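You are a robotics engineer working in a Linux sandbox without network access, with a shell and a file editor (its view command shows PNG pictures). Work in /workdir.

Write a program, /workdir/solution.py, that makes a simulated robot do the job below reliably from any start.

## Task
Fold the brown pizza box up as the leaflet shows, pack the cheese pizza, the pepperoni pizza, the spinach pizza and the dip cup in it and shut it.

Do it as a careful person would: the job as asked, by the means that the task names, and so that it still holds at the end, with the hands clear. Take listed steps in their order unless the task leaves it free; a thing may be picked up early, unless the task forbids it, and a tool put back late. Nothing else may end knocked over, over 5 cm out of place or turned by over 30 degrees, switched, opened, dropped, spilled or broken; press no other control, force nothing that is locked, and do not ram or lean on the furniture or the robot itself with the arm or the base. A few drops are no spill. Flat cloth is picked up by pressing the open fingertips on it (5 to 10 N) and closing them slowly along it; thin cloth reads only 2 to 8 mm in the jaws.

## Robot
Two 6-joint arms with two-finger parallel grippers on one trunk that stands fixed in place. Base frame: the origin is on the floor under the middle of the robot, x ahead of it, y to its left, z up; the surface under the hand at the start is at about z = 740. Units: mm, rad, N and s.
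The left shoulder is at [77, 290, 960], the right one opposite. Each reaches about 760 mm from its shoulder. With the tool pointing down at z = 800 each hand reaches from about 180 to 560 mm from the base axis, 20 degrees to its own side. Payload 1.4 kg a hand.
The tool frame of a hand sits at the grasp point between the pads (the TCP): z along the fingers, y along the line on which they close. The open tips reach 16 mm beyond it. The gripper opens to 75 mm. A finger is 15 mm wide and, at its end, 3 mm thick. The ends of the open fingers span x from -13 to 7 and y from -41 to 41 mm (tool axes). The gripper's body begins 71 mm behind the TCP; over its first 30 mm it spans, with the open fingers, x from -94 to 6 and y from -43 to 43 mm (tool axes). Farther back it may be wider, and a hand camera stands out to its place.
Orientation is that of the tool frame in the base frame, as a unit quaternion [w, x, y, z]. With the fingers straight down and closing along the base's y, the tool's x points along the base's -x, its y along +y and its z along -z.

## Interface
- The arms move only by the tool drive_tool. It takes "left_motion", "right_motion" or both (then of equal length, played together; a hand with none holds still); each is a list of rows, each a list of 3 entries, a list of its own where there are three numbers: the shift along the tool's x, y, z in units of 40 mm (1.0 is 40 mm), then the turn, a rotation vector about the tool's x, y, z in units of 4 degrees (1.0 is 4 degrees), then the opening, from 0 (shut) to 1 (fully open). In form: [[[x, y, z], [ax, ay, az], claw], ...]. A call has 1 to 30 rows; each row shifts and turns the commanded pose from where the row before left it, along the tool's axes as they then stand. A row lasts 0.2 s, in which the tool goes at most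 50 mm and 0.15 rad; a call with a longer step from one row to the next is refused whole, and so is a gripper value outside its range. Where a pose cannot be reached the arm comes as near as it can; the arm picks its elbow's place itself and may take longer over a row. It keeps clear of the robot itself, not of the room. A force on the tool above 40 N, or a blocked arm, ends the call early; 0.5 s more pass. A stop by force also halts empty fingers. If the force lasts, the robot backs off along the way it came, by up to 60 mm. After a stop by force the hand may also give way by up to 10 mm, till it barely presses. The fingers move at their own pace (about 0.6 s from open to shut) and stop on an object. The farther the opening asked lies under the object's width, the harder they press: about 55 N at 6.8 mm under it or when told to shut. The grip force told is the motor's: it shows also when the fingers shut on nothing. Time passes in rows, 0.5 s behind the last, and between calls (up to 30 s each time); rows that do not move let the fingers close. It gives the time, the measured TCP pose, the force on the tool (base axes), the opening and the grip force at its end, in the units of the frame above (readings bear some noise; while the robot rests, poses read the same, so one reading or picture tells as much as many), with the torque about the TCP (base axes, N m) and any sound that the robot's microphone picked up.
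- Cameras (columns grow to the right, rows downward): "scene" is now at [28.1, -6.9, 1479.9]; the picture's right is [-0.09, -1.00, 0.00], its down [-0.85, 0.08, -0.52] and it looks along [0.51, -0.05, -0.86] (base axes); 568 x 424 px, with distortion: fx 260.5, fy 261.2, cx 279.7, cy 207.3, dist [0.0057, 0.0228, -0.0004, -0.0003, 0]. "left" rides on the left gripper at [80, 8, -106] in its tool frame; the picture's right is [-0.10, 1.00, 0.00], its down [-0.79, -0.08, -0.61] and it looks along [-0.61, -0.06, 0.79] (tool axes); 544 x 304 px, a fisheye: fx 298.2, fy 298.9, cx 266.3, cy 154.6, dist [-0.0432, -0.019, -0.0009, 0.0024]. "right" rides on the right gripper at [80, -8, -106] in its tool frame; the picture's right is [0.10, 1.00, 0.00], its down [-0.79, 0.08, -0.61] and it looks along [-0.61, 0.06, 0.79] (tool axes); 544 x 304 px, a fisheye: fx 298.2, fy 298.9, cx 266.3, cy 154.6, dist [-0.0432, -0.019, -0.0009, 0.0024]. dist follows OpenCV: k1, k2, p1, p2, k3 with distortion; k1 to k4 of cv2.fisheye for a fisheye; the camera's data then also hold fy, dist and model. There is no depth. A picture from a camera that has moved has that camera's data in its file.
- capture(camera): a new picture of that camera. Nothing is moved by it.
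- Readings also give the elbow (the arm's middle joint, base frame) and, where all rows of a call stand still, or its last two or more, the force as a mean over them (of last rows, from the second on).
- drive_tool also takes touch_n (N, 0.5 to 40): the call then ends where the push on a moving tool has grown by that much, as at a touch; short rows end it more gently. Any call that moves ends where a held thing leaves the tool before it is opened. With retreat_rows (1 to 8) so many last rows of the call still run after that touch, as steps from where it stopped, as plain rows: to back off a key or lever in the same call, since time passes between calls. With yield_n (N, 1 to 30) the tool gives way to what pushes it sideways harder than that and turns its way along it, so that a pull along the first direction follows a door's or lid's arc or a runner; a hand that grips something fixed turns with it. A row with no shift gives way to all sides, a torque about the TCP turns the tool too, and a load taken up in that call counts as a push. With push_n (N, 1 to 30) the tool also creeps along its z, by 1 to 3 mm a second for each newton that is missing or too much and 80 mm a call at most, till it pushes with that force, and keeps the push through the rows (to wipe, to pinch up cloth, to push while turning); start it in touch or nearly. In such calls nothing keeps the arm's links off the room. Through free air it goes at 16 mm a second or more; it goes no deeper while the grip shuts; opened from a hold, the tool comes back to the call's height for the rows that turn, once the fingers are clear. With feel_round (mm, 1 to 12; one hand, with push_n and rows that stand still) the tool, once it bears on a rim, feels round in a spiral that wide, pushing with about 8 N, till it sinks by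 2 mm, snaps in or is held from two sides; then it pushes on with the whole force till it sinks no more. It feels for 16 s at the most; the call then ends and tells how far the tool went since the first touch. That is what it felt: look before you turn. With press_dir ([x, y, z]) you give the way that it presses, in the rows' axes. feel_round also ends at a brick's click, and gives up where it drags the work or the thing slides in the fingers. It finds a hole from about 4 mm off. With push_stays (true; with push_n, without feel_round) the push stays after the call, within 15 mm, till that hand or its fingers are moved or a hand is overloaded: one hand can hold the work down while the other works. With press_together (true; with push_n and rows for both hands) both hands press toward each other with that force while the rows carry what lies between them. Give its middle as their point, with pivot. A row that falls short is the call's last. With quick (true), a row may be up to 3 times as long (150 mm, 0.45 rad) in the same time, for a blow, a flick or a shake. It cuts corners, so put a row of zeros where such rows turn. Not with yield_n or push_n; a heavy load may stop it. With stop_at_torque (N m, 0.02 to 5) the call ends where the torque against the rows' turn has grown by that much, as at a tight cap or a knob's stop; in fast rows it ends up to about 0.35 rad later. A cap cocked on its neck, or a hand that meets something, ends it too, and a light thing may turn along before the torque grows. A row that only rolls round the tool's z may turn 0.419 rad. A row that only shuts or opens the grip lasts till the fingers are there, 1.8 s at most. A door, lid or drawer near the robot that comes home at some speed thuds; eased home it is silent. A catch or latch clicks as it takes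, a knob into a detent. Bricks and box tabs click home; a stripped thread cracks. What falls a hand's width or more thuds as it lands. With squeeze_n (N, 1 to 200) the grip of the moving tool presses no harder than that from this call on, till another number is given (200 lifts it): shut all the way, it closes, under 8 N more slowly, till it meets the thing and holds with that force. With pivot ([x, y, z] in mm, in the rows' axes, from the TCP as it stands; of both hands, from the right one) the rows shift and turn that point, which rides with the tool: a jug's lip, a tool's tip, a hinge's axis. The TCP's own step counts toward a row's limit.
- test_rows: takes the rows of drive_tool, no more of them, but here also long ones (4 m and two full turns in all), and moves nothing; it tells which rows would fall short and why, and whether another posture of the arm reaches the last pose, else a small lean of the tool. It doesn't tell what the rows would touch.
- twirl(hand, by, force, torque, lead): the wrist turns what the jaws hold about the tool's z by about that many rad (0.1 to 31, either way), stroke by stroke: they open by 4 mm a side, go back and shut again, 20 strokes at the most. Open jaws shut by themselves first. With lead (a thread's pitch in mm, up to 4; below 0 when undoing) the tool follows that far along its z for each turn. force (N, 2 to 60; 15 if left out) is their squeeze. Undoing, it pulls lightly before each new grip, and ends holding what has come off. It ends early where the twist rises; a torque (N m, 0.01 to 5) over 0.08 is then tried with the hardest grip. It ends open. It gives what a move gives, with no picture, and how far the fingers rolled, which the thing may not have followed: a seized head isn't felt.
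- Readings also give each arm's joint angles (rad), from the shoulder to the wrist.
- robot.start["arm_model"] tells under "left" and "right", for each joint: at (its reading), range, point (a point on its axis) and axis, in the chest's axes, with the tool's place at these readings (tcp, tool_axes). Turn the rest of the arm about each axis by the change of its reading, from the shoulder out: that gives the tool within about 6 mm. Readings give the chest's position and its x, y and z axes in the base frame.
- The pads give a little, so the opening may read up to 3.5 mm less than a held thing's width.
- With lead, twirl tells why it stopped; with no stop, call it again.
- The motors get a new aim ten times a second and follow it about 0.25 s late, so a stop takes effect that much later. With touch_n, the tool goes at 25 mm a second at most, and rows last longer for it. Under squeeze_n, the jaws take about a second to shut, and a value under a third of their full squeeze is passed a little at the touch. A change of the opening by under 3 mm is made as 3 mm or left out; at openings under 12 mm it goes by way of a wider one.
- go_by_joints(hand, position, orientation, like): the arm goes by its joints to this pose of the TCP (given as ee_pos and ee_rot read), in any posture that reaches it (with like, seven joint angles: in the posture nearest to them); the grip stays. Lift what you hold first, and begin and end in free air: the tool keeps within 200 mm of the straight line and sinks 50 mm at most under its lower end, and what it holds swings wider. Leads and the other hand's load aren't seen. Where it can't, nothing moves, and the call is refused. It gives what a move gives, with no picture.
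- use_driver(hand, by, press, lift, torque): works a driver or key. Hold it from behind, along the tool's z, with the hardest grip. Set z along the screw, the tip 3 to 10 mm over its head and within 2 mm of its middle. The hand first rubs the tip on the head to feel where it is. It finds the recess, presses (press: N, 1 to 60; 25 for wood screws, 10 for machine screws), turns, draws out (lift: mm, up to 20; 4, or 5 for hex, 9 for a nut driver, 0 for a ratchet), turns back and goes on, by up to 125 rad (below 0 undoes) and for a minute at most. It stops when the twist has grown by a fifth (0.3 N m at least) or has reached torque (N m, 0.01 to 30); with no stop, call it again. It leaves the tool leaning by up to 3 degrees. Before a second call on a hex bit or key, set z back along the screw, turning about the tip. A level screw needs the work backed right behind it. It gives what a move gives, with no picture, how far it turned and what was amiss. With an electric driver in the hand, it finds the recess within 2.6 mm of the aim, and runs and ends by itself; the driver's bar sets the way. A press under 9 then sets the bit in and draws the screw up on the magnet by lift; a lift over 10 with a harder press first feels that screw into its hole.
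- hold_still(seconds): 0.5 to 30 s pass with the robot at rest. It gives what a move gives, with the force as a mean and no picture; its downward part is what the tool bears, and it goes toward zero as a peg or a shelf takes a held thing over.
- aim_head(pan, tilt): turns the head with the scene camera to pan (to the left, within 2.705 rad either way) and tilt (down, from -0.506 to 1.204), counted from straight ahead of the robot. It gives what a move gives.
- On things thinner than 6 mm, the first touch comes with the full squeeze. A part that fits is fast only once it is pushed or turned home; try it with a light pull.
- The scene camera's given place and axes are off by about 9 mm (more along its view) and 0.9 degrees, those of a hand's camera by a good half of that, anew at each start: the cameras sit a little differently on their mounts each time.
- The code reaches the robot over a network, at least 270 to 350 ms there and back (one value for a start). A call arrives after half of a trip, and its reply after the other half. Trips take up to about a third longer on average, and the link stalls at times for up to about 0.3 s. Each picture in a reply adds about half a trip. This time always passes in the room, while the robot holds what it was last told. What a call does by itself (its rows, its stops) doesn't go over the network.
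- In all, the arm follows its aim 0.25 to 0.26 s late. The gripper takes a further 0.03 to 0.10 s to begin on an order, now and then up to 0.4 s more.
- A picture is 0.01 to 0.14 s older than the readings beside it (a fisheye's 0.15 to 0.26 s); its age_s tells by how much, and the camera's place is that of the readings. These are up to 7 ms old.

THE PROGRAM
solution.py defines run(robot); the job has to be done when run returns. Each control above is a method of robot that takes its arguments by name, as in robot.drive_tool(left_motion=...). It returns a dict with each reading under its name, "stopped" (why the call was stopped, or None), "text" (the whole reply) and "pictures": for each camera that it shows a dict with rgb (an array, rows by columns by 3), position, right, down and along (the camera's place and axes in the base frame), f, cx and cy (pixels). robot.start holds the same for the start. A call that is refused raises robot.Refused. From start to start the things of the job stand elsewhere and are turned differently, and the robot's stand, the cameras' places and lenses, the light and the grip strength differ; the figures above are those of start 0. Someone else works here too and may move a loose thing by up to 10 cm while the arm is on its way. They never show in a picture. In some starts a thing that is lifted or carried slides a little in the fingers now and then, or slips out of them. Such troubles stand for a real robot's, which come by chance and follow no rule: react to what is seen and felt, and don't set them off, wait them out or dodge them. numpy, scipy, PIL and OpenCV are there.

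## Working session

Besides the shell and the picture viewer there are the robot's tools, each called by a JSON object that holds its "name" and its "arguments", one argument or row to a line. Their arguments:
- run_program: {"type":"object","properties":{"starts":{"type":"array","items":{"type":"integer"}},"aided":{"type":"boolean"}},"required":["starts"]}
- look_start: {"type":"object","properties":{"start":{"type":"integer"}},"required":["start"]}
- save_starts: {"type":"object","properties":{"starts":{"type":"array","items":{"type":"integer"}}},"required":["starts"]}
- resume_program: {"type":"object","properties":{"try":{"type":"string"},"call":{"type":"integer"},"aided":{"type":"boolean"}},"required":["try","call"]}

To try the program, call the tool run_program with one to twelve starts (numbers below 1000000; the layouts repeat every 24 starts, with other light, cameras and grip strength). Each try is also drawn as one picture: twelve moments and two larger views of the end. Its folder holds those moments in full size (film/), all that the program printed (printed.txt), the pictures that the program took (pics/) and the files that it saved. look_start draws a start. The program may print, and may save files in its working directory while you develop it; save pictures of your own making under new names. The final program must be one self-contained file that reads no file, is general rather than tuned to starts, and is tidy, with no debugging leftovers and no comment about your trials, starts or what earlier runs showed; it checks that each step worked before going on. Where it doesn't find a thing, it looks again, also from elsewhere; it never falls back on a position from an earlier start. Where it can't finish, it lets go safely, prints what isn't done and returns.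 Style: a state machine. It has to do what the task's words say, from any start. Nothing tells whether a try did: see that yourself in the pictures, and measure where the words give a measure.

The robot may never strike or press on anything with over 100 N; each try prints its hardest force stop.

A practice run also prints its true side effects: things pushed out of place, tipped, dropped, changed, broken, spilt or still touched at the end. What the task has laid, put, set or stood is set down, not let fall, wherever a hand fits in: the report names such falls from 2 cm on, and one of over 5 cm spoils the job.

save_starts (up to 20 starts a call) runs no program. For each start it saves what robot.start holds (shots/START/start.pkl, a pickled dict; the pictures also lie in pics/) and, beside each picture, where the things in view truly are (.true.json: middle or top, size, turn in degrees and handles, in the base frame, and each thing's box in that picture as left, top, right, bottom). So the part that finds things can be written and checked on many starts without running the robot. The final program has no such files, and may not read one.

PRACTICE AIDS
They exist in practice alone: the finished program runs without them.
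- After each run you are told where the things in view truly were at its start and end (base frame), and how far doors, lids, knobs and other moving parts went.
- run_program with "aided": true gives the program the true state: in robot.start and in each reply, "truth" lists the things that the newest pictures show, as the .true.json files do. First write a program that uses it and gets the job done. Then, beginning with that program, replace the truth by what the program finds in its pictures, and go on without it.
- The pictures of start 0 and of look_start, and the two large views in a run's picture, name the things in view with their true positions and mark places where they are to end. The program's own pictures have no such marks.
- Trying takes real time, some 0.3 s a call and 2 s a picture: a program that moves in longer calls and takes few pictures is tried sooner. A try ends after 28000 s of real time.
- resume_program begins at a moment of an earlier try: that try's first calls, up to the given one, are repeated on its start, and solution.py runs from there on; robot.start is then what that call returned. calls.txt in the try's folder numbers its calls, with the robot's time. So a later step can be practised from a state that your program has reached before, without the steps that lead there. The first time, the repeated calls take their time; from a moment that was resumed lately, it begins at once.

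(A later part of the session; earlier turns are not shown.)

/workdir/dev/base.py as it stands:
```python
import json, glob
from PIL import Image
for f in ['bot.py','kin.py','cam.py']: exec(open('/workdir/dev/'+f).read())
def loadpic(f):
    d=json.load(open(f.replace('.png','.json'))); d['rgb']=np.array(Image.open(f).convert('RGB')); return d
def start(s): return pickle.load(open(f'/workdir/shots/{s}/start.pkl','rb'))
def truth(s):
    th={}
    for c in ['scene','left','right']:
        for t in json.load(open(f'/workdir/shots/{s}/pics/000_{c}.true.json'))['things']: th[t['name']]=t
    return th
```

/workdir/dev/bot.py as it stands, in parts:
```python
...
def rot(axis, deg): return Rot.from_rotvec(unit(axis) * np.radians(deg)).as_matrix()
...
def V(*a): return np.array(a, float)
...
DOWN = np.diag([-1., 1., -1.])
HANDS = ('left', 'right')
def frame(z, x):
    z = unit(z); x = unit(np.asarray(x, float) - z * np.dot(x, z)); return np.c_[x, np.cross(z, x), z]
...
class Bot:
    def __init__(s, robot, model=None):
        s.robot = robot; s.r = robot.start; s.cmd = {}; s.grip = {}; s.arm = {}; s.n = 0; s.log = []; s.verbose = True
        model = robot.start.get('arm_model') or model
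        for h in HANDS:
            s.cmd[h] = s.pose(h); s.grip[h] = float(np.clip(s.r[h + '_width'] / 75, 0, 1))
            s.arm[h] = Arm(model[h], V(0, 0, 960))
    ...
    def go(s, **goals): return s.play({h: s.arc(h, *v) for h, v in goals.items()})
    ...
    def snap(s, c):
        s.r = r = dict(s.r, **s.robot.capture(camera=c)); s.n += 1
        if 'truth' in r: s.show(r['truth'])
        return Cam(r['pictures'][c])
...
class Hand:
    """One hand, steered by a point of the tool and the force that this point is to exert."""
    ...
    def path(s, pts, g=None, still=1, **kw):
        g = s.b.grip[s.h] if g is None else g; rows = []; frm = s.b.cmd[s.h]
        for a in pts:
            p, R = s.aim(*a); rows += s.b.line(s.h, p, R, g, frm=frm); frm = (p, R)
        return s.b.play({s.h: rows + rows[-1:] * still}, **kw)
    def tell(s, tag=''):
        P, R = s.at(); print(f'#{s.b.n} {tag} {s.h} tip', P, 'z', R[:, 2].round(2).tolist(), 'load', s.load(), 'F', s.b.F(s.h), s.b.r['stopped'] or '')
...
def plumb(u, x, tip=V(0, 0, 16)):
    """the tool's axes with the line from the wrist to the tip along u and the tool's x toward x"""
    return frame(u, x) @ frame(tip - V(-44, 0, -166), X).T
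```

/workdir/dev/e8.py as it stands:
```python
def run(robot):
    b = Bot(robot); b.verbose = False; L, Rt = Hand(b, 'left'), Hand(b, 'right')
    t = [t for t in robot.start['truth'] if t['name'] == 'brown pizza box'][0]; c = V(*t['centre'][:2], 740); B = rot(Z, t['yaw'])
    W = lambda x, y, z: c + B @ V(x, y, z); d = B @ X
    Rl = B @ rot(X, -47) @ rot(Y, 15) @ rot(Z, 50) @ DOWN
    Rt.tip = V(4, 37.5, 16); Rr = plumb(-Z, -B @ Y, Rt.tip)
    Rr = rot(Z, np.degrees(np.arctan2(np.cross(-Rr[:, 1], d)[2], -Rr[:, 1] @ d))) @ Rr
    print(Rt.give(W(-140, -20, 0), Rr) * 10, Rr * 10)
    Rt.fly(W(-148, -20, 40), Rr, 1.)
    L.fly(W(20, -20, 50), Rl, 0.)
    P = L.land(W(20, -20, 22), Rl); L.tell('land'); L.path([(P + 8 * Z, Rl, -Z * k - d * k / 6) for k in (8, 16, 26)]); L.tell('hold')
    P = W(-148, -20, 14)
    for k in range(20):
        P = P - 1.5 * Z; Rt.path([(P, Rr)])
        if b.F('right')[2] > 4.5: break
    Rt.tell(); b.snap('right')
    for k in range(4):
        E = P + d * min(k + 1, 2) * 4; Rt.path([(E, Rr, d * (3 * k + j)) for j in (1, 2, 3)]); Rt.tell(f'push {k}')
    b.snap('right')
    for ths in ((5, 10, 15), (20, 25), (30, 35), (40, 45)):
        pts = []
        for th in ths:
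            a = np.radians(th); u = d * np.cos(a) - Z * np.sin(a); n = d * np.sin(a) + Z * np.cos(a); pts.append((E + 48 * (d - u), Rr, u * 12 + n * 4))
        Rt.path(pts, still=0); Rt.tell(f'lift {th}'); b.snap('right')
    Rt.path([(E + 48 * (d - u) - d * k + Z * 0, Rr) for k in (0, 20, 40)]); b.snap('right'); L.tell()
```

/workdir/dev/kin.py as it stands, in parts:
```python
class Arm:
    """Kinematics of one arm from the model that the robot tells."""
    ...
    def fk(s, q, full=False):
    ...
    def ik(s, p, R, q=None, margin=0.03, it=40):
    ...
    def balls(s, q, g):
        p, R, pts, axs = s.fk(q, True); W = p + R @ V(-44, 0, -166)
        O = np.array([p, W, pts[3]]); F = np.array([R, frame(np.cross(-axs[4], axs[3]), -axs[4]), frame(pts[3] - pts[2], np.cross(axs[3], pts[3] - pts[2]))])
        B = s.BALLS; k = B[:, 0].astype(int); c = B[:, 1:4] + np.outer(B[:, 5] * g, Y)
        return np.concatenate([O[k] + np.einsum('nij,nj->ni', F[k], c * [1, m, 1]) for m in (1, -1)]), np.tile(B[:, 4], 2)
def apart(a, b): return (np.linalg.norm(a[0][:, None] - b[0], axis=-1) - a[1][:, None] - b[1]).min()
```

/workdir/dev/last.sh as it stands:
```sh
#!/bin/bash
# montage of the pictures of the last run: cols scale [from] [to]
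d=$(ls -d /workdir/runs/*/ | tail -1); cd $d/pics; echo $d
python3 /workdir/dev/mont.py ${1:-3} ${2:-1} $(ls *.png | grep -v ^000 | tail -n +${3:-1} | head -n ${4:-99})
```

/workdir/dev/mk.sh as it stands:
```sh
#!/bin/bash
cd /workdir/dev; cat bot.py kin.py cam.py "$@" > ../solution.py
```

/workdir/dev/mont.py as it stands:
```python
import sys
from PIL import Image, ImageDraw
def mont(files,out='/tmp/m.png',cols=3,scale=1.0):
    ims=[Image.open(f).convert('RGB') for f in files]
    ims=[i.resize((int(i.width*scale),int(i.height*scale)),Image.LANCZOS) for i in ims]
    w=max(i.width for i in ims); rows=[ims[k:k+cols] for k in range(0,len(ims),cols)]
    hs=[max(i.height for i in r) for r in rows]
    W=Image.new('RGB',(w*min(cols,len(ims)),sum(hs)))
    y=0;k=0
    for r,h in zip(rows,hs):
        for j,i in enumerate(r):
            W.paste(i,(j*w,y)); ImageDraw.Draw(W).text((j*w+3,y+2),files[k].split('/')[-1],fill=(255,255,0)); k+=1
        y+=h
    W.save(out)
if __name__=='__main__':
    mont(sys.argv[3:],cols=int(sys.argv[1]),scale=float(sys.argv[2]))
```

{"name": "run_program", "arguments": {
  "starts": [4],
  "aided": true
}}

```text
start 4: the program ran to its end; ended at 46 s after 35 calls; force stops 0; side effects: pizza box is still touched; picture: runs/023_start4/film.png
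truly, at the start (base frame, mm): brown pizza box middle [466.0, -72.0, 741.0], turned 5.0 degrees; cheese pizza middle [469.0, 381.0, 760.0], turned -53.0 degrees; brown pizza box inside top [466.0, -70.0, 743.0], turned 5.0 degrees; pepperoni pizza middle [594.0, -483.0, 760.0], turned 113.0 degrees; spinach pizza middle [548.0, 441.0, 760.0], turned 27.0 degrees; dip cup middle [498.0, -454.0, 762.0], turned 73.0 degrees; brown pizza box left front ear middle [362.0, -204.0, 741.0], turned to -0.0 degrees (shut 90.0, open 0.0); brown pizza box left side middle [351.0, -82.0, 741.0], turned to 0.0 degrees (shut 90.0, open 0.0); brown pizza box front wall middle [477.0, -192.0, 741.0], turned to -0.0 degrees (shut 90.0, open 0.0); brown pizza box wall top middle [479.0, -219.0, 741.0], turned to -0.0 degrees (shut 90.0, open 0.0); brown pizza box inner wall middle [482.0, -246.0, 741.0], turned to 0.0 degrees (shut 90.0, open 0.0); brown pizza box left back ear middle [340.0, 37.0, 741.0], turned to 0.0 degrees (shut 90.0, open 0.0); brown pizza box right front ear middle [592.0, -183.0, 741.0], turned to -0.0 degrees (shut 90.0, open 0.0); brown pizza box back wall middle [454.0, 49.0, 741.0], turned to -0.0 degrees (shut 90.0, open 0.0); brown pizza box right side middle [581.0, -61.0, 741.0], turned to 0.0 degrees (shut 90.0, open 0.0); brown pizza box lid flap middle [433.0, 274.0, 741.0], turned to 0.0 degrees (shut 90.0, open 0.0)
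truly, at the end (base frame, mm): brown pizza box middle [472.0, -75.0, 741.0], turned 8.0 degrees; cheese pizza middle [469.0, 381.0, 760.0], turned -53.0 degrees; brown pizza box inside top [472.0, -73.0, 743.0], turned 8.0 degrees; pepperoni pizza middle [594.0, -483.0, 760.0], turned 113.0 degrees; spinach pizza middle [548.0, 441.0, 760.0], turned 27.0 degrees; dip cup middle [498.0, -454.0, 762.0], turned 73.0 degrees; brown pizza box left side middle [358.0, -91.0, 742.0], turned to 0.2 degrees (shut 90.0, open 0.0); brown pizza box right side middle [587.0, -59.0, 742.0], turned to 0.5 degrees (shut 90.0, open 0.0); brown pizza box left front ear middle [374.0, -212.0, 742.0], turned to -0.1 degrees (shut 90.0, open 0.0); brown pizza box back wall middle [456.0, 45.0, 742.0], turned to 0.2 degrees (shut 90.0, open 0.0); brown pizza box front wall middle [488.0, -195.0, 742.0], turned to 0.0 degrees (shut 90.0, open 0.0); brown pizza box left back ear middle [342.0, 29.0, 742.0], turned to 0.0 degrees (shut 90.0, open 0.0); brown pizza box wall top middle [492.0, -222.0, 742.0], turned to 0.0 degrees (shut 90.0, open 0.0); brown pizza box right back ear middle [570.0, 60.0, 742.0], turned to 0.1 degrees (shut 90.0, open 0.0); brown pizza box right front ear middle [603.0, -181.0, 742.0], turned to 0.0 degrees (shut 90.0, open 0.0); brown pizza box inner wall middle [496.0, -248.0, 742.0], turned to 0.0 degrees (shut 90.0, open 0.0)
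truly, parts that move: brown pizza box left front ear turns from 90 (shut) to 0 (open) degrees: -0 at the start, -0.1 to -0 on the way, -0.1 at the end; brown pizza box left side turns from 90 (shut) to 0 (open) degrees: 0 at the start, 0 to 7.1 on the way, 0.2 at the end; brown pizza box front wall turns from 90 (shut) to 0 (open) degrees: -0 at the start, -0 to -0 on the way, 0 at the end; brown pizza box wall top turns from 90 (shut) to 0 (open) degrees: -0 at the start, -0 to -0 on the way, 0 at the end; brown pizza box inner wall turns from 90 (shut) to 0 (open) degrees: 0 at the start, 0 to 0 on the way, 0 at the end; brown pizza box left back ear turns from 90 (shut) to 0 (open) degrees: 0 at the start, 0 to 0 on the way, 0 at the end; brown pizza box right front ear turns from 90 (shut) to 0 (open) degrees: -0 at the start, -0 to -0 on the way, 0 at the end; brown pizza box back wall turns from 90 (shut) to 0 (open) degrees: -0 at the start, -0 to 0.2 on the way, 0.2 at the end
[[39.7  8.   6.4]
 [ 8.  31.1  4.6]
 [ 6.4  4.6  4. ]] [[ 1.3 -9.8  1.7]
 [-9.6 -0.9  2.7]
 [-2.5 -2.  -9.5]]
#8 land left tip [489.6 -91.1 770.9] z [-0.21, -0.74, -0.63] load [ 1.7 -6.  -6.4] F [-2.4  6.9 19.9] 
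#9 hold left tip [481.2 -84.6 746.8] z [-0.2, -0.67, -0.72] load [ -1.5   4.  -15.7] F [ 4.  -3.1 33.5] 
#19  right tip [ 320.2 -106.8  740.8] z [0.17, 0.26, -0.95] load [ 0.9  1.4 -8.4] F [-0.5 -1.3  6.1] 
#20 TRUTH [([466.0, -72.0, 741.0], 5.0, 0)] {}
#21 push 0 right tip [ 321.9 -107.5  741. ] z [0.16, 0.26, -0.95] load [ 4.4  1.9 -8.5] F [-4.1  0.1  6.4] 
#22 push 1 right tip [ 331.5 -104.5  741.8] z [0.17, 0.27, -0.95] load [ 6.1  1.6 -5.8] F [-1.7  0.4  2.9] 
#23 push 2 right tip [ 333.  -104.8  741.7] z [0.17, 0.27, -0.95] load [ 8.2  1.7 -0.8] F [-4.5  0.9  4.9] 
#24 push 3 right tip [ 335.5 -106.8  741.8] z [0.18, 0.26, -0.95] load [9.5 2.3 5.4] F [-9.  -3.6  1.5] 
#25 TRUTH [([469.0, -73.0, 741.0], 6.0, 0)] {}
#26 lift 15 right tip [ 340.4 -110.7  750.7] z [0.2, 0.25, -0.95] load [ 6.5  2.7 19.5] F [-7.5 -2.8 -7.1] 
#27 TRUTH [([471.0, -75.0, 742.0], 7.0, 0)] {'left side': 7.1, 'right side': 0.5}
#28 lift 25 right tip [382.4 -89.3 770.2] z [0.33, 0.32, -0.89] load [-2.6 -2.3  7.4] F [-0.3  0.  -2.1] 
#29 TRUTH [([472.0, -75.0, 741.0], 8.0, 0)] {'right side': 0.5}
#30 lift 35 right tip [383.7 -91.4 776. ] z [0.33, 0.3, -0.9] load [-1.6 -1.4  4.6] F [-0.3  0.4 -3.5] 
#31 TRUTH [([472.0, -75.0, 741.0], 8.0, 0)] {'right side': 0.5}
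#32 lift 45 right tip [385.2 -94.  779.8] z [0.31, 0.3, -0.9] load [-2.1 -1.   5.7] F [ 0.3  0.1 -2.7] 
#33 TRUTH [([472.0, -75.0, 741.0], 8.0, 0)] {'right side': 0.5}
#35 TRUTH [([472.0, -75.0, 741.0], 8.0, 0)] {'right side': 0.5}
#35  left tip [482.1 -83.4 745.2] z [-0.19, -0.66, -0.72] load [ -0.7   2.2 -15.3] F [-2.6 -0.9 33.3]
```

```bash
cd /workdir/dev; cat >> kin.py <<'E'
HULL = np.array([[-20, 4, -12, 3, 37], [0, 4, -12, 6, 37], [-45, 8, -42, 5, 37], [0, 18, -50, 7, 37], [-88, 12, -66, 7, 28], [-85, 35, -82, 10, 0], [-3, 35, -82, 10, 0], [80, 12, -108, 24, 0], [40, 10, -108, 14, 0]], float)
def hull(A, q, g):
    """spheres that hold the hand, all but its fingertips"""
    p, R = A.fk(q); c = HULL[:, :3] + np.outer(HULL[:, 4] * g, Y); C, r = A.balls(q, g); k = np.tile(A.BALLS[:, 0] > 0, 2)
    return np.r_[p + c @ R.T, p + (c * [1, -1, 1]) @ R.T, C[k]], np.r_[HULL[:, 3], HULL[:, 3], r[k]]
E
cat > /tmp/s.py <<'E'
exec(open('/workdir/dev/base.py').read())
import itertools
m=start(4)['arm_model']; A={h:Arm(m[h],V(0,0,960)) for h in HANDS}
c=V(466,-72,740);B=rot(Z,5);W=lambda x,y,z:c+B@V(x,y,z);d=B@X
for y in (-20,50):
  tip=V(4,37.5,16); R=plumb(-Z,-B@Y,tip); R=rot(Z,np.degrees(np.arctan2(np.cross(-R[:,1],d)[2],-R[:,1]@d)))@R
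  S=[A['right'].balls(A['right'].ik(P-R@tip,R)[0],1) for P in (W(-140,y,0),W(-105,y,30))]; l=(np.concatenate([s[0] for s in S]),np.concatenate([s[1] for s in S]))
  out=[]
  for a,b_,ro in itertools.product((-20,-30,-40,-50),(-30,-20,-10,0,10,20),range(-150,120,30)):
    R=B@rot(X,a)@rot(Y,b_)@rot(Z,ro)@DOWN; q,e=A['left'].ik(W(20,y,3)-R@V(0,0,16),R)
    if e<1:
        C,r=hull(A['left'],q,0); cl=(C[:,2]-r-743)[C[:,2]-r<2000]; k=np.r_[4:9,13:len(C)]
        if cl[k].min()>20: out.append((round(apart(A['left'].balls(q,0),l)),round(cl[k].min()),a,b_,ro))
  for a in (-20,-30,-40,-50): print(y,sorted([o for o in out if o[2]==a])[-3:])
E
python3 /tmp/s.py
```

```text
-20 [(-7, 46, -20, -10, 60), (-6, 42, -20, 0, 60), (-4, 69, -20, -10, 0)]
-20 [(0, 46, -30, 0, -60), (2, 57, -30, -10, 0), (10, 58, -30, 0, -30)]
-20 [(2, 29, -40, -10, -30), (3, 23, -40, 0, -60), (10, 39, -40, 0, -30)]
-20 [(10, 26, -50, -10, 0), (16, 26, -50, 0, 0), (21, 23, -50, 10, -30)]
50 [(1, 39, -20, 10, 30), (2, 35, -20, 10, 60), (16, 31, -20, 20, 90)]
50 [(9, 49, -30, 10, -60), (10, 56, -30, 10, -30), (10, 58, -30, 0, -30)]
50 [(10, 39, -40, 0, -30), (11, 25, -40, 10, -60), (19, 43, -40, 10, -30)]
50 [(10, 26, -50, -10, 0), (16, 26, -50, 0, 0), (21, 23, -50, 10, -30)]
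```

```bash
cd /workdir/dev; sed -i 's/Rl = B @ rot(X, -47) @ rot(Y, 15) @ rot(Z, 50) @ DOWN/Rl = B @ rot(X, -40) @ rot(Y, 10) @ rot(Z, -30) @ DOWN/; s/, -20, /, 50, /g; s/for k in range(4):/for k in range(5):/; s/u \* 12 + n \* 4/u * 15 + n * 7/; s/((5, 10, 15), (20, 25), (30, 35), (40, 45))/((5, 10), (15, 20), (25, 30), (35, 40, 45))/; s/k \/ 6) for k in (8, 16, 26)/k \/ 5) for k in (8, 16, 26)/' e8.py; ./mk.sh e8.py
```

```text
(no output)
```

{"name": "run_program", "arguments": {
  "starts": [4],
  "aided": true
}}

```text
start 4: the program ran to its end; ended at 56 s after 43 calls; force stops 0; side effects: pizza box is still touched; picture: runs/024_start4/film.png
truly, at the start (base frame, mm): brown pizza box middle [466.0, -72.0, 741.0], turned 5.0 degrees; cheese pizza middle [469.0, 381.0, 760.0], turned -53.0 degrees; brown pizza box inside top [466.0, -70.0, 743.0], turned 5.0 degrees; pepperoni pizza middle [594.0, -483.0, 760.0], turned 113.0 degrees; spinach pizza middle [548.0, 441.0, 760.0], turned 27.0 degrees; dip cup middle [498.0, -454.0, 762.0], turned 73.0 degrees; brown pizza box left front ear middle [362.0, -204.0, 741.0], turned to -0.0 degrees (shut 90.0, open 0.0); brown pizza box left side middle [351.0, -82.0, 741.0], turned to 0.0 degrees (shut 90.0, open 0.0); brown pizza box front wall middle [477.0, -192.0, 741.0], turned to -0.0 degrees (shut 90.0, open 0.0); brown pizza box wall top middle [479.0, -219.0, 741.0], turned to -0.0 degrees (shut 90.0, open 0.0); brown pizza box inner wall middle [482.0, -246.0, 741.0], turned to 0.0 degrees (shut 90.0, open 0.0); brown pizza box left back ear middle [340.0, 37.0, 741.0], turned to 0.0 degrees (shut 90.0, open 0.0); brown pizza box right front ear middle [592.0, -183.0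, 741.0], turned to -0.0 degrees (shut 90.0, open 0.0); brown pizza box back wall middle [454.0, 49.0, 741.0], turned to -0.0 degrees (shut 90.0, open 0.0); brown pizza box right side middle [581.0, -61.0, 741.0], turned to 0.0 degrees (shut 90.0, open 0.0); brown pizza box lid flap middle [433.0, 274.0, 741.0], turned to 0.0 degrees (shut 90.0, open 0.0)
truly, at the end (base frame, mm): brown pizza box middle [466.0, -73.0, 741.0], turned 6.0 degrees; cheese pizza middle [469.0, 381.0, 760.0], turned -53.0 degrees; brown pizza box inside top [465.0, -72.0, 743.0], turned 6.0 degrees; pepperoni pizza middle [594.0, -483.0, 760.0], turned 113.0 degrees; spinach pizza middle [548.0, 441.0, 760.0], turned 27.0 degrees; dip cup middle [498.0, -454.0, 762.0], turned 73.0 degrees; brown pizza box back wall middle [454.0, 47.0, 741.0], turned to 0.0 degrees (shut 90.0, open 0.0); brown pizza box left side middle [351.0, -85.0, 746.0], turned to 11.1 degrees (shut 90.0, open 0.0); brown pizza box left back ear middle [339.0, 35.0, 746.0], turned to 0.0 degrees (shut 90.0, open 0.0); brown pizza box right back ear middle [569.0, 58.0, 742.0], turned to 0.0 degrees (shut 90.0, open 0.0); brown pizza box right side middle [581.0, -62.0, 742.0], turned to 0.0 degrees (shut 90.0, open 0.0); brown pizza box lid middle [442.0, 162.0, 742.0], turned to -0.0 degrees (shut 90.0, open 0.0); brown pizza box left front ear middle [363.0, -207.0, 746.0], turned to 0.0 degrees (shut 90.0, open 0.0); brown pizza box right lid wing middle [547.0, 175.0, 742.0], turned to 0.0 degrees (shut 90.0, open 0.0); brown pizza box front wall middle [477.0, -194.0, 742.0], turned to 0.0 degrees (shut 90.0, open 0.0); brown pizza box left lid wing middle [337.0, 155.0, 742.0], turned to 0.0 degrees (shut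 90.0, open 0.0)
truly, parts that move: brown pizza box left front ear turns from 90 (shut) to 0 (open) degrees: -0 at the start, -0 to -0 on the way, 0 at the end; brown pizza box left side turns from 90 (shut) to 0 (open) degrees: 0 at the start, 0 to 32 on the way, 11.1 at the end; brown pizza box front wall turns from 90 (shut) to 0 (open) degrees: -0 at the start, -0 to -0 on the way, 0 at the end; brown pizza box wall top turns from 90 (shut) to 0 (open) degrees: -0 at the start, -0 to -0 on the way, -0 at the end; brown pizza box inner wall turns from 90 (shut) to 0 (open) degrees: 0 at the start, 0 to 0 on the way, 0 at the end; brown pizza box left back ear turns from 90 (shut) to 0 (open) degrees: 0 at the start, 0 to 0 on the way, 0 at the end; brown pizza box right front ear turns from 90 (shut) to 0 (open) degrees: -0 at the start, -0 to -0 on the way, -0 at the end; brown pizza box back wall turns from 90 (shut) to 0 (open) degrees: -0 at the start, -0 to -0 on the way, 0 at the end
[[36.4  7.8  5.9]
 [ 7.8 34.6  6. ]
 [ 5.9  6.   5. ]] [[ 1.3 -9.8  1.7]
 [-9.6 -0.9  2.7]
 [-2.5 -2.  -9.5]]
#15 land left tip [480.8 -21.4 745. ] z [-0.13, -0.66, -0.74] load [ 0.7 -3.7 -6.6] F [-0.5  3.1  7.7] 
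#16 hold left tip [475.9 -18.7 739.1] z [-0.14, -0.64, -0.75] load [ -5.6   2.8 -22.7] F [ 3.3  2.  22.4] 
#26  right tip [313.2 -35.9 741.8] z [0.17, 0.26, -0.95] load [ 1.5  1.5 -9.7] F [-2.  -1.4  7.2] 
#27 TRUTH [([465.0, -73.0, 741.0], 5.0, 0)] {}
#28 push 0 right tip [315.1 -36.9 741.8] z [0.16, 0.26, -0.95] load [ 4.8  1.8 -9.3] F [-4.3 -2.2  9.3] 
#29 push 1 right tip [318.6 -36.9 742.3] z [0.15, 0.26, -0.95] load [ 7.8  2.3 -8.4] F [-8.8 -2.9  5.8] 
#30 push 2 right tip [323.7 -36.1 742.4] z [0.16, 0.27, -0.95] load [ 9.1  2.2 -4.1] F [-8.  -3.   4.9] 
#31 push 3 right tip [325.  -36.3 742.7] z [0.17, 0.27, -0.95] load [11.3  2.1 -0.8] F [-12.8  -3.6   3.7] 
#32 push 4 right tip [325.8 -36.5 742.8] z [0.17, 0.27, -0.95] load [13.2  1.8  4.4] F [-11.3   0.1   4.7] 
#33 TRUTH [([465.0, -73.0, 741.0], 6.0, 0)] {}
#34 lift 10 right tip [327.  -35.7 748. ] z [0.17, 0.27, -0.95] load [12.4 -0.1 21.5] F [-13.1  -1.   -5.3] 
#35 TRUTH [([465.0, -73.0, 741.0], 6.0, 0)] {'left side': 4.8}
#36 lift 20 right tip [328.2 -35.7 753.8] z [0.17, 0.27, -0.95] load [12.3 -0.9 24.5] F [-12.6  -1.9  -6.7] 
#37 TRUTH [([465.0, -73.0, 741.0], 6.0, 0)] {'left side': 11.6}
#38 lift 30 right tip [330.5 -36.1 761.8] z [0.16, 0.27, -0.95] load [13.1 -0.3 18.7] F [-15.4  -3.4  -4. ] 
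#39 TRUTH [([465.0, -73.0, 741.0], 6.0, 0)] {'left side': 22.4}
#40 lift 45 right tip [334.4 -36.5 769. ] z [0.15, 0.27, -0.95] load [12.8 -0.9 17.3] F [-12.4   0.2  -3.1] 
#41 TRUTH [([466.0, -73.0, 741.0], 6.0, 0)] {'left side': 32.0}
#43 TRUTH [([466.0, -73.0, 741.0], 6.0, 0)] {'left side': 11.1}
#43  left tip [475.5 -18.8 739. ] z [-0.14, -0.64, -0.75] load [ -5.4   3.  -22.4] F [ 5.9  0.8 21.7]
```

```bash
cd /workdir/dev; python3 - <<'E'
exec(open('/workdir/dev/base.py').read())
m=start(4)['arm_model']
open('model.py','w').write('MODEL = '+repr(json.loads(json.dumps(m,default=lambda a:a.tolist())))+'\n')
E
sed -i 's/cat bot.py kin.py cam.py/cat bot.py kin.py cam.py model.py/' mk.sh; sed -i "s/robot.start.get('arm_model') or model/robot.start.get('arm_model') or MODEL/" bot.py; tail -4 ../runs/024_start4/calls.txt | cut -c1-150
cat > e10.py <<'E'
def run(robot):
    b = Bot(robot); b.verbose = False; L, Rt = Hand(b, 'left'), Hand(b, 'right')
    c = V(466, -73, 740); B = rot(Z, 6)
    W = lambda x, y, z: c + B @ V(x, y, z); d = B @ X
    Rt.tip = V(4, 37.5, 16); Rr = plumb(-Z, -B @ Y, Rt.tip)
    Rr = rot(Z, np.degrees(np.arctan2(np.cross(-Rr[:, 1], d)[2], -Rr[:, 1] @ d))) @ Rr
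    Rt.path([(W(-155, 50, 20), Rr), (W(-152, 50, 3), Rr)]); E = W(-140, 50, 3)
    Rt.path([(E, Rr, d * k) for k in (2, 5, 8, 11)]); Rt.tell(); b.snap('right')
    for ths in ((5, 10, 15, 20, 25, 30, 35), (40, 45, 50), (55, 60, 65)):
        pts = []
        for th in ths:
            a = np.radians(th); u = d * np.cos(a) - Z * np.sin(a); n = d * np.sin(a) + Z * np.cos(a); pts.append((E + 48 * (d - u), Rr, u * (11 - th / 12) + n * 6))
        Rt.path(pts, still=0); Rt.tell(f'lift {th}'); b.snap('right')
    Rt.path([(W(-135, 50, 45), Rr), (W(-150, 50, 45), Rr)]); b.snap('right')
    Rt.path([(W(-150, 50, 90), Rr)])
    L.path([(L.at()[0] + 80 * Z, L.at()[1])]); b.go(left=(V(300, 400, 950), DOWN, 1.))
    Rt.tip = V(0, 0, 16)
    def tool(th): return B @ rot(Y, th - 90) @ frame(-Z, -Y)
    def at(th, r): return W(-91.5, 0, 1.5) + r * (B @ rot(Y, th) @ -X)
    Rt.path([(at(55, 70), tool(55))], g=.4); Rt.path([(at(55, 14), tool(55))]); Rt.path([(at(55, 14), tool(55))], g=0, still=4); Rt.tell('grip'); b.snap('right')
    last = 55
    for th in (90, 115, 140, 100, 60):
        Rt.path([(at(a, 14), tool(a), -4 * Z) for a in np.linspace(last, th, 8)]); Rt.tell(f'{th}'); b.snap('right'); print(b.r['right_moment'])
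        Rt.path([(at(th, 14), tool(th))], g=.7, still=4); b.snap('right')
        last = th; Rt.path([(at(th, 14), tool(th))], g=0, still=4)
E
./mk.sh e10.py
```

```text
40 53.5 s drive_tool
41 53.9 s capture
42 55.9 s drive_tool
43 56.2 s capture
```

{"name": "resume_program", "arguments": {
  "try": "024_start4",
  "call": 43,
  "aided": true
}}

```text
start 4: the program crashed; ended at 97 s after 28 calls; force stops 0; side effects: none; picture: runs/025_start4/film.png
truly, at the start (base frame, mm): brown pizza box middle [466.0, -72.0, 741.0], turned 5.0 degrees; cheese pizza middle [469.0, 381.0, 760.0], turned -53.0 degrees; brown pizza box inside top [466.0, -70.0, 743.0], turned 5.0 degrees; pepperoni pizza middle [594.0, -483.0, 760.0], turned 113.0 degrees; spinach pizza middle [548.0, 441.0, 760.0], turned 27.0 degrees; dip cup middle [498.0, -454.0, 762.0], turned 73.0 degrees; brown pizza box left front ear middle [362.0, -204.0, 741.0], turned to -0.0 degrees (shut 90.0, open 0.0); brown pizza box left side middle [351.0, -82.0, 741.0], turned to 0.0 degrees (shut 90.0, open 0.0); brown pizza box front wall middle [477.0, -192.0, 741.0], turned to -0.0 degrees (shut 90.0, open 0.0); brown pizza box wall top middle [479.0, -219.0, 741.0], turned to -0.0 degrees (shut 90.0, open 0.0); brown pizza box inner wall middle [482.0, -246.0, 741.0], turned to 0.0 degrees (shut 90.0, open 0.0); brown pizza box left back ear middle [340.0, 37.0, 741.0], turned to 0.0 degrees (shut 90.0, open 0.0); brown pizza box right front ear middle [592.0, -183.0, 741.0], turned to -0.0 degrees (shut 90.0, open 0.0); brown pizza box back wall middle [454.0, 49.0, 741.0], turned to -0.0 degrees (shut 90.0, open 0.0); brown pizza box right side middle [581.0, -61.0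, 741.0], turned to 0.0 degrees (shut 90.0, open 0.0); brown pizza box lid flap middle [433.0, 274.0, 741.0], turned to 0.0 degrees (shut 90.0, open 0.0)
truly, at the end (base frame, mm): brown pizza box middle [551.0, -35.0, 742.0], turned 15.0 degrees; cheese pizza middle [469.0, 381.0, 760.0], turned -53.0 degrees; brown pizza box inside top [551.0, -33.0, 743.0], turned 15.0 degrees; pepperoni pizza middle [594.0, -483.0, 760.0], turned 113.0 degrees; spinach pizza middle [548.0, 442.0, 760.0], turned 27.0 degrees; dip cup middle [498.0, -454.0, 762.0], turned 73.0 degrees; brown pizza box left side middle [442.0, -65.0, 752.0], turned to 25.5 degrees (shut 90.0, open 0.0); brown pizza box left front ear middle [474.0, -183.0, 752.0], turned to -0.0 degrees (shut 90.0, open 0.0); brown pizza box left back ear middle [411.0, 51.0, 752.0], turned to 0.0 degrees (shut 90.0, open 0.0); brown pizza box front wall middle [583.0, -151.0, 742.0], turned to 0.0 degrees (shut 90.0, open 0.0); brown pizza box back wall middle [520.0, 82.0, 741.0], turned to -0.0 degrees (shut 90.0, open 0.0); brown pizza box wall top middle [590.0, -178.0, 742.0], turned to -0.0 degrees (shut 90.0, open 0.0); brown pizza box inner wall middle [598.0, -204.0, 742.0], turned to 0.0 degrees (shut 90.0, open 0.0); brown pizza box left lid wing middle [386.0, 168.0, 742.0], turned to 0.5 degrees (shut 90.0, open 0.0); brown pizza box right side middle [663.0, -4.0, 742.0], turned to 0.0 degrees (shut 90.0, open 0.0); brown pizza box lid middle [489.0, 193.0, 741.0], turned to 0.0 degrees (shut 90.0, open 0.0)
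truly, parts that move: brown pizza box left front ear turns from 90 (shut) to 0 (open) degrees: -0 at the start, -0 to -0 on the way, -0 at the end; brown pizza box left side turns from 90 (shut) to 0 (open) degrees: 0 at the start, 0 to 76.6 on the way, 25.5 at the end; brown pizza box front wall turns from 90 (shut) to 0 (open) degrees: -0 at the start, -0 to -0 on the way, 0 at the end; brown pizza box wall top turns from 90 (shut) to 0 (open) degrees: -0 at the start, -0 to -0 on the way, -0 at the end; brown pizza box inner wall turns from 90 (shut) to 0 (open) degrees: 0 at the start, 0 to 0 on the way, 0 at the end; brown pizza box left back ear turns from 90 (shut) to 0 (open) degrees: 0 at the start, 0 to 0 on the way, 0 at the end; brown pizza box right front ear turns from 90 (shut) to 0 (open) degrees: -0 at the start, -0 to 0.3 on the way, 0.3 at the end; brown pizza box back wall turns from 90 (shut) to 0 (open) degrees: -0 at the start, -0 to 2.1 on the way, -0 at the end
#2  right tip [327.3 -35.7 747.6] z [0.18, 0.28, -0.94] load [ 9.8  1.2 -3.3] F [-12.8  -3.7   1.4] 
#3 TRUTH [([465.0, -73.0, 741.0], 6.0, 0)] {'left side': 12.1}
#4 lift 35 right tip [337.9 -34.8 770.3] z [0.19, 0.29, -0.94] load [ 6.1 -1.1  9.7] F [-7.9 -0.4 -3.7] 
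#5 TRUTH [([465.0, -73.0, 741.0], 6.0, 0)] {'left side': 41.5}
#6 lift 50 right tip [348.4 -33.9 779.9] z [0.2, 0.29, -0.94] load [ 4.5 -0.9  6. ] F [-6.9 -1.  -3.5] 
#7 TRUTH [([465.0, -73.0, 741.0], 6.0, 0)] {'left side': 59.6}
#8 lift 65 right tip [361.3 -32.3 790.3] z [0.21, 0.29, -0.93] load [ 4.5  0.4 -4.2] F [-9.5 -4.2  4.3] 
#9 TRUTH [([465.0, -73.0, 741.0], 6.0, 0)] {'left side': 35.7}
#11 TRUTH [([465.0, -73.0, 741.0], 6.0, 0)] {'left side': 35.7}
#17 grip right tip [367.8 -85.2 754.6] z [0.58, 0.05, -0.81] load [ 2.9  0.4 -4.8] F [-0.7 -0.2  2.6] 
#18 TRUTH [([501.0, -45.0, 742.0], 13.0, 0)] {'left side': 17.9, 'left lid wing': 0.5}
#19 90 right tip [378.2 -80.1 755.7] z [0.02, 0.02, -1.0] load [-1.3 -0.7 -1.4] F [-4.5 -2.8  0.9] 
#20 TRUTH [([519.0, -38.0, 742.0], 13.0, 0)] {'left side': 25.5, 'left lid wing': 0.5}
[0.04, -0.07, -0.07]
#22 TRUTH [([535.0, -35.0, 742.0], 15.0, 0)] {'left side': 26.6, 'left lid wing': 0.5}
#24 115 right tip [388.9 -76.8 751.1] z [-0.38, -0.02, -0.92] load [-2.6 -1.9 -3.2] F [-6.8 -3.6  0.5] 
#25 TRUTH [([537.0, -35.0, 742.0], 15.0, 0)] {'left side': 25.5, 'left lid wing': 0.5}
[-0.03, -0.07, -0.02]
#27 TRUTH [([551.0, -35.0, 742.0], 15.0, 0)] {'left side': 20.8, 'left lid wing': 0.5}
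Traceback (most recent call last):
  File "solution.py", line 221, in run
    Rt.path([(at(a, 14), tool(a), -4 * Z) for a in np.linspace(last, th, 8)]); Rt.tell(f'{th}'); b.snap('right'); print(b.r['right_moment'])
    ~~~~~~~^^^^^^^^^^^^^^^^^^^^^^^^^^^^^^^^^^^^^^^^^^^^^^^^^^^^^^^^^^^^^^^^^^
  File "solution.py", line 103, in path
    p, R = s.aim(*a); rows += s.b.line(s.h, p, R, g, frm=frm); frm = (p, R)
           ~~~~~^^^^
  File "solution.py", line 86, in aim
    if e > 1: raise RuntimeError(f'unreachable {s.h} {P} {e}')
              ^^^^^^^^^^^^^^^^^^^^^^^^^^^^^^^^^^^^^^^^^^^^^^^^
RuntimeError: unreachable right [381.7 -81.9 753.8] 15.526337522477377
```

```bash
cd /workdir/dev; ./last.sh 4 .7
```

```text
/workdir/runs/025_start4/
```

View /tmp/m.png

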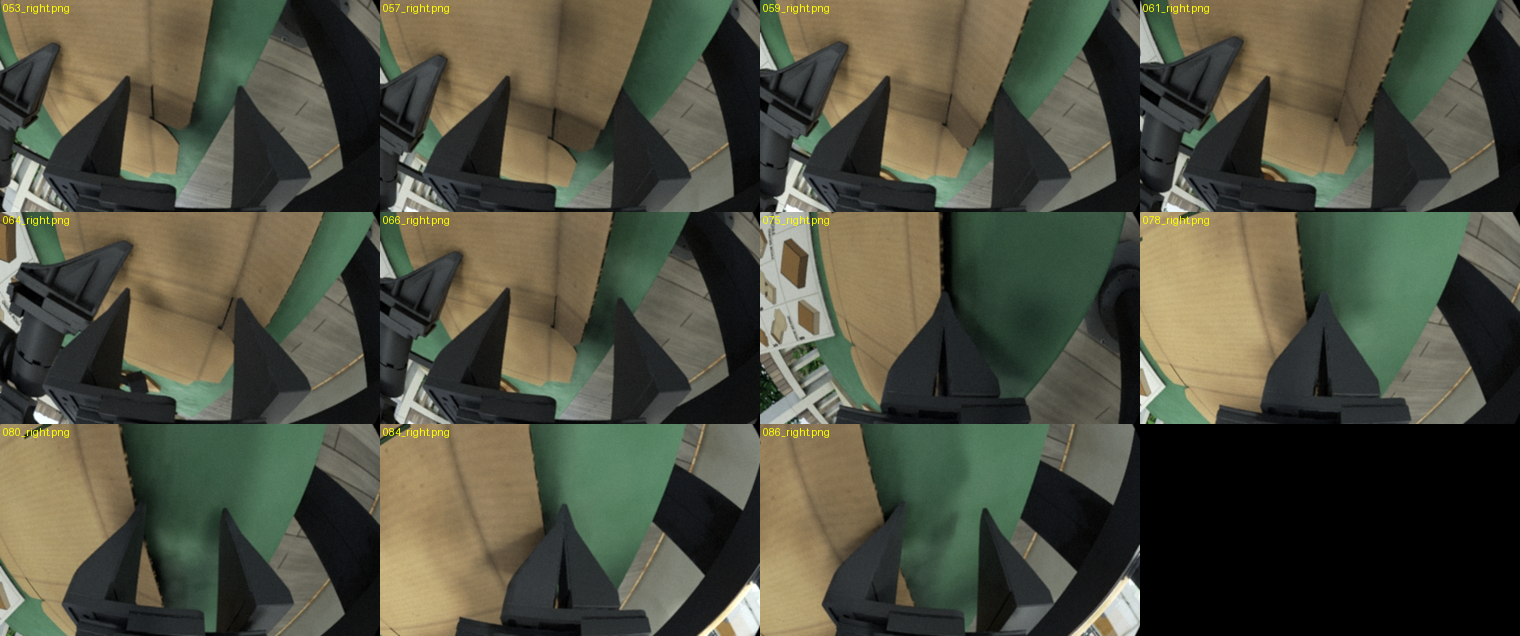

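```bash
cd /workdir/dev; sed -n '43,53p' ../runs/025_start4/calls.txt | cut -c1-100
cat > e10.py <<'E'
def run(robot):
    b = Bot(robot); b.verbose = False; L, Rt = Hand(b, 'left'), Hand(b, 'right')
    c = V(465, -73, 740); B = rot(Z, 6)
    W = lambda x, y, z: c + B @ V(x, y, z); d = B @ X
    Rt.tip = V(4, 37.5, 16); Rr = plumb(-Z, -B @ Y, Rt.tip)
    Rr = rot(Z, np.degrees(np.arctan2(np.cross(-Rr[:, 1], d)[2], -Rr[:, 1] @ d))) @ Rr
    Rt.path([(W(-155, 50, 20), Rr), (W(-152, 50, 3), Rr)]); E = W(-140, 50, 3)
    Rt.path([(E, Rr, d * k) for k in (2, 5, 8, 11)])
    pts = []
    for th in (5, 10, 15, 20, 25, 30, 35, 40, 45, 50):
        a = np.radians(th); u = d * np.cos(a) - Z * np.sin(a); n = d * np.sin(a) + Z * np.cos(a); pts.append((E + 48 * (d - u), Rr, u * (11 - th / 12) + n * 6))
    Rt.path(pts, still=2); Rt.tell(f'lift {th}'); b.snap('right'); P = pts[-1][0]
    Rt.path([(P, Rr, pts[-1][2] * k) for k in (.8, .6, .4, .2, 0)] + [(P - d * k - Z * k / 2, Rr) for k in range(3, 30, 3)]); b.snap('right')
    robot.hold_still(seconds=10); b.snap('right')
    Rt.path([(W(-150, 50, 90), Rr)])
    L.path([(L.at()[0] + 80 * Z, L.at()[1])]); b.go(left=(V(300, 400, 950), DOWN, 1.)); b.snap('right')
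    Rt.tip = V(0, 0, 16)
    def tool(th): return B @ rot(Y, th - 90) @ frame(-Z, -Y)
    def at(th, r): return W(-91.5, 0, 1.5) + r * (B @ rot(Y, th) @ -X)
    Rt.path([(at(50, 90), tool(50))], g=.7); Rt.path([(at(50, 22), tool(50))]); b.snap('right'); Rt.path([(at(50, 22), tool(50))], g=0, still=4); Rt.tell('grip'); b.snap('right')
    last = 50
    for th, t in ((90, 0), (90, 20), (110, 0), (125, 0), (125, 20)):
        Rt.path([(at(a, 22), tool(a), -4 * Z) for a in np.linspace(last, th, 8)]); Rt.tell(f'{th}'); b.snap('right'); print(b.r['right_moment'])
        if t: robot.hold_still(seconds=t)
        last = th - 25; Rt.path([(at(a, 22), tool(a), -4 * Z) for a in np.linspace(th, last, 5)]); b.snap('right')
        Rt.path([(at(last, 22), tool(last))], g=.6, still=4); b.snap('right')
        Rt.path([(at(last, 22), tool(last))], g=0, still=4)
E
./mk.sh e10.py
```

```text
43 56.2 s capture
44 57.8 s drive_tool
45 59.6 s drive_tool
46 59.9 s capture
47 62.3 s drive_tool
48 62.7 s capture
49 64.3 s drive_tool
50 64.6 s capture
51 66.2 s drive_tool
52 66.5 s capture
53 68.3 s drive_tool
```

{"name": "resume_program", "arguments": {
  "try": "024_start4",
  "call": 43,
  "aided": true
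}}

```text
start 4: the program crashed; ended at 144 s after 39 calls; force stops 0; side effects: pizza box left side is still touched; picture: runs/026_start4/film.png
truly, at the start (base frame, mm): brown pizza box middle [466.0, -72.0, 741.0], turned 5.0 degrees; cheese pizza middle [469.0, 381.0, 760.0], turned -53.0 degrees; brown pizza box inside top [466.0, -70.0, 743.0], turned 5.0 degrees; pepperoni pizza middle [594.0, -483.0, 760.0], turned 113.0 degrees; spinach pizza middle [548.0, 441.0, 760.0], turned 27.0 degrees; dip cup middle [498.0, -454.0, 762.0], turned 73.0 degrees; brown pizza box left front ear middle [362.0, -204.0, 741.0], turned to -0.0 degrees (shut 90.0, open 0.0); brown pizza box left side middle [351.0, -82.0, 741.0], turned to 0.0 degrees (shut 90.0, open 0.0); brown pizza box front wall middle [477.0, -192.0, 741.0], turned to -0.0 degrees (shut 90.0, open 0.0); brown pizza box wall top middle [479.0, -219.0, 741.0], turned to -0.0 degrees (shut 90.0, open 0.0); brown pizza box inner wall middle [482.0, -246.0, 741.0], turned to 0.0 degrees (shut 90.0, open 0.0); brown pizza box left back ear middle [340.0, 37.0, 741.0], turned to 0.0 degrees (shut 90.0, open 0.0); brown pizza box right front ear middle [592.0, -183.0, 741.0], turned to -0.0 degrees (shut 90.0, open 0.0); brown pizza box back wall middle [454.0, 49.0, 741.0], turned to -0.0 degrees (shut 90.0, open 0.0); brown pizza box right side middle [581.0, -61.0, 741.0], turned to 0.0 degrees (shut 90.0, open 0.0); brown pizza box lid flap middle [433.0, 274.0, 741.0], turned to 0.0 degrees (shut 90.0, open 0.0)
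truly, at the end (base frame, mm): brown pizza box middle [486.0, -68.0, 741.0], turned 6.0 degrees; cheese pizza middle [469.0, 381.0, 760.0], turned -53.0 degrees; brown pizza box inside top [486.0, -67.0, 743.0], turned 6.0 degrees; pepperoni pizza middle [594.0, -483.0, 760.0], turned 113.0 degrees; spinach pizza middle [548.0, 441.0, 760.0], turned 27.0 degrees; dip cup middle [498.0, -454.0, 762.0], turned 73.0 degrees; brown pizza box left side middle [391.0, -78.0, 765.0], turned to 79.2 degrees (shut 90.0, open 0.0); brown pizza box left front ear middle [403.0, -200.0, 765.0], turned to -0.0 degrees (shut 90.0, open 0.0); brown pizza box left back ear middle [379.0, 42.0, 765.0], turned to 0.0 degrees (shut 90.0, open 0.0); brown pizza box front wall middle [498.0, -189.0, 742.0], turned to 0.2 degrees (shut 90.0, open 0.0); brown pizza box back wall middle [475.0, 52.0, 741.0], turned to 0.0 degrees (shut 90.0, open 0.0); brown pizza box wall top middle [501.0, -216.0, 742.0], turned to 0.1 degrees (shut 90.0, open 0.0); brown pizza box inner wall middle [504.0, -243.0, 742.0], turned to 0.1 degrees (shut 90.0, open 0.0); brown pizza box right side middle [601.0, -57.0, 742.0], turned to 0.7 degrees (shut 90.0, open 0.0); brown pizza box left lid wing middle [358.0, 160.0, 742.0], turned to 0.0 degrees (shut 90.0, open 0.0); brown pizza box right front ear middle [613.0, -179.0, 742.0], turned to 0.8 degrees (shut 90.0, open 0.0)
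truly, parts that move: brown pizza box left front ear turns from 90 (shut) to 0 (open) degrees: -0 at the start, -0 to -0 on the way, -0 at the end; brown pizza box left side turns from 90 (shut) to 0 (open) degrees: 0 at the start, 0 to 101.6 on the way, 79.2 at the end; brown pizza box front wall turns from 90 (shut) to 0 (open) degrees: -0 at the start, -0 to 0.9 on the way, 0.2 at the end; brown pizza box wall top turns from 90 (shut) to 0 (open) degrees: -0 at the start, -0 to 0.2 on the way, 0.1 at the end; brown pizza box inner wall turns from 90 (shut) to 0 (open) degrees: 0 at the start, 0 to 0.1 on the way, 0.1 at the end; brown pizza box left back ear turns from 90 (shut) to 0 (open) degrees: 0 at the start, 0 to 0 on the way, 0 at the end; brown pizza box right front ear turns from 90 (shut) to 0 (open) degrees: -0 at the start, -0 to 1.2 on the way, 0.8 at the end; brown pizza box back wall turns from 90 (shut) to 0 (open) degrees: -0 at the start, -0.5 to -0 on the way, 0 at the end
.8] F [-0.5 -0.8  1.3] 
#16 TRUTH [([471.0, -71.0, 742.0], 5.0, 0)] {'left side': 47.6, 'front wall': 0.9, 'back wall': -0.5, 'right side': 0.8, 'right front ear': 1.0}
#17 90 right tip [387.8 -78.6 766.8] z [0.07, 0.02, -1.0] load [-3.7 -0.9 -6.3] F [-2.5 -2.5  4.7] 
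#18 TRUTH [([484.0, -65.0, 741.0], 4.0, 0)] {'left side': 83.8, 'front wall': 0.9, 'right side': 0.8, 'right front ear': 1.2}
[0.07, -0.34, -0.12]
#20 TRUTH [([473.0, -67.0, 741.0], 5.0, 0)] {'left side': 62.2, 'front wall': 0.7, 'right side': 0.8, 'right front ear': 1.1}
#22 TRUTH [([474.0, -67.0, 742.0], 5.0, 0)] {'left side': 42.6, 'front wall': 0.7, 'right side': 0.8, 'right front ear': 1.1}
#24 90 right tip [390.  -80.1 773.1] z [0.08, 0.01, -1.0] load [ -2.6  -1.2 -16.8] F [ 0.   2.2 19.9] 
#25 TRUTH [([487.0, -66.0, 741.0], 4.0, 0)] {'left side': 83.1, 'front wall': 0.5, 'right side': 0.8, 'right front ear': 1.0}
[0.28, -0.28, -0.07]
#27 TRUTH [([486.0, -66.0, 741.0], 5.0, 0)] {'left side': 59.3, 'front wall': 0.5, 'right side': 0.8, 'right front ear': 1.0}
#29 TRUTH [([486.0, -66.0, 742.0], 5.0, 0)] {'left side': 47.6, 'front wall': 0.5, 'right side': 0.8, 'right front ear': 1.0}
#31 110 right tip [402.3 -79.1 772.5] z [-0.25, -0.03, -0.97] load [ -8.1  -3.  -23.6] F [ 3.2  1.8 23.3] 
#32 TRUTH [([493.0, -66.0, 741.0], 3.0, 0)] {'left side': 101.6, 'right side': 0.8, 'right front ear': 0.9}
[0.1, -0.35, -0.26]
#34 TRUTH [([477.0, -69.0, 741.0], 6.0, 0)] {'left side': 81.4, 'right side': 0.7, 'right front ear': 0.9}
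#36 TRUTH [([478.0, -69.0, 742.0], 6.0, 0)] {'left side': 54.4, 'right side': 0.7, 'right front ear': 0.9}
Traceback (most recent call last):
  File "solution.py", line 221, in run
    Rt.path([(at(a, 22), tool(a), -4 * Z) for a in np.linspace(last, th, 8)]); Rt.tell(f'{th}'); b.snap('right'); print(b.r['right_moment'])
    ~~~~~~~^^^^^^^^^^^^^^^^^^^^^^^^^^^^^^^^^^^^^^^^^^^^^^^^^^^^^^^^^^^^^^^^^^
  File "solution.py", line 103, in path
    p, R = s.aim(*a); rows += s.b.line(s.h, p, R, g, frm=frm); frm = (p, R)
           ~~~~~^^^^
  File "solution.py", line 86, in aim
    if e > 1: raise RuntimeError(f'unreachable {s.h} {P} {e}')
              ^^^^^^^^^^^^^^^^^^^^^^^^^^^^^^^^^^^^^^^^^^^^^^^^
RuntimeError: unreachable right [384.7 -81.4 760.7] 41.03080016161877
```

```bash
cd /workdir; head -9 runs/026_start4/printed.txt | cut -c1-140; python3 - <<'E'
exec(open('/workdir/dev/base.py').read())
s=start(4); print(s['text'][-1500:]); print(s.keys())
E
```

```text
#3 lift 50 right tip [348.9 -33.3 780.3] z [0.2, 0.29, -0.93] load [ 4.1 -1.1  6. ] F [-6.6 -0.6 -4.2] 
#4 TRUTH [([465.0, -73.0, 741.0], 6.0, 0)] {'left side': 60.1}
#6 TRUTH [([465.0, -74.0, 741.0], 6.0, 0)] {'left side': 29.7}
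#7 TRUTH [([465.0, -74.0, 741.0], 6.0, 0)] {'left side': 29.7}
#11 TRUTH [([461.0, -69.0, 741.0], 6.0, 0)] {'left side': 29.7}
#14 TRUTH [([461.0, -69.0, 741.0], 6.0, 0)] {'left side': 29.7}
#15 grip right tip [361.7 -84.8 760.2] z [0.65, 0.06, -0.76] load [ 0.9  0.7 -1.8] F [-0.5 -0.8  1.3] 
#16 TRUTH [([471.0, -71.0, 742.0], 5.0, 0)] {'left side': 47.6, 'front wall': 0.9, 'back wall': -0.5, 'right side': 0.8, 'right front ear': 
#17 90 right tip [387.8 -78.6 766.8] z [0.07, 0.02, -1.0] load [-3.7 -0.9 -6.3] F [-2.5 -2.5  4.7] 
clock: 0.0
left_ee_pos: [271.4, 438.8, 993.9]
left_ee_rot: [-0.005, -0.004, 1.0, -0.002]
left_force: [0.4, 0.7, -0.2]
left_moment: [0.0, 0.02, 0.02]
left_width: 75.0
left_finger_force: 0.1
left_joint angles: [-0.497, 0.082, 0.0, 1.688, 1.382, 1.573, -0.489]
left_elbow: [96.0, 319.9, 1223.0]
right_ee_pos: [352.3, -178.7, 951.9]
right_ee_rot: [0.002, -0.005, 1.0, 0.004]
right_force: [0.0, 0.0, -0.4]
right_moment: [0.05, -0.01, -0.01]
right_width: 75.0
right_finger_force: 0.0
right_joint angles: [0.344, 0.326, 0.0, 1.555, 1.253, 1.564, 0.333]
right_elbow: [158.1, -264.9, 1210.1]
chest position: [-0.1, 0.1, 960.0]
chest axes: [[1.0, 0.0, 0.0], [0.0, 1.0, 0.0], [0.0, 0.0, 1.0]]
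head pan, tilt: [0.019, 1.035]
dict_keys(['stopped', 'text', 'clock', 'left_ee_pos', 'left_ee_rot', 'left_force', 'left_moment', 'left_width', 'left_finger_force', 'left_joint angles', 'left_elbow', 'right_ee_pos', 'right_ee_rot', 'right_force', 'right_moment', 'right_width', 'right_finger_force', 'right_joint angles', 'right_elbow', 'chest position', 'chest axes', 'head pan, tilt', 'pictures', 'arm_model'])
```

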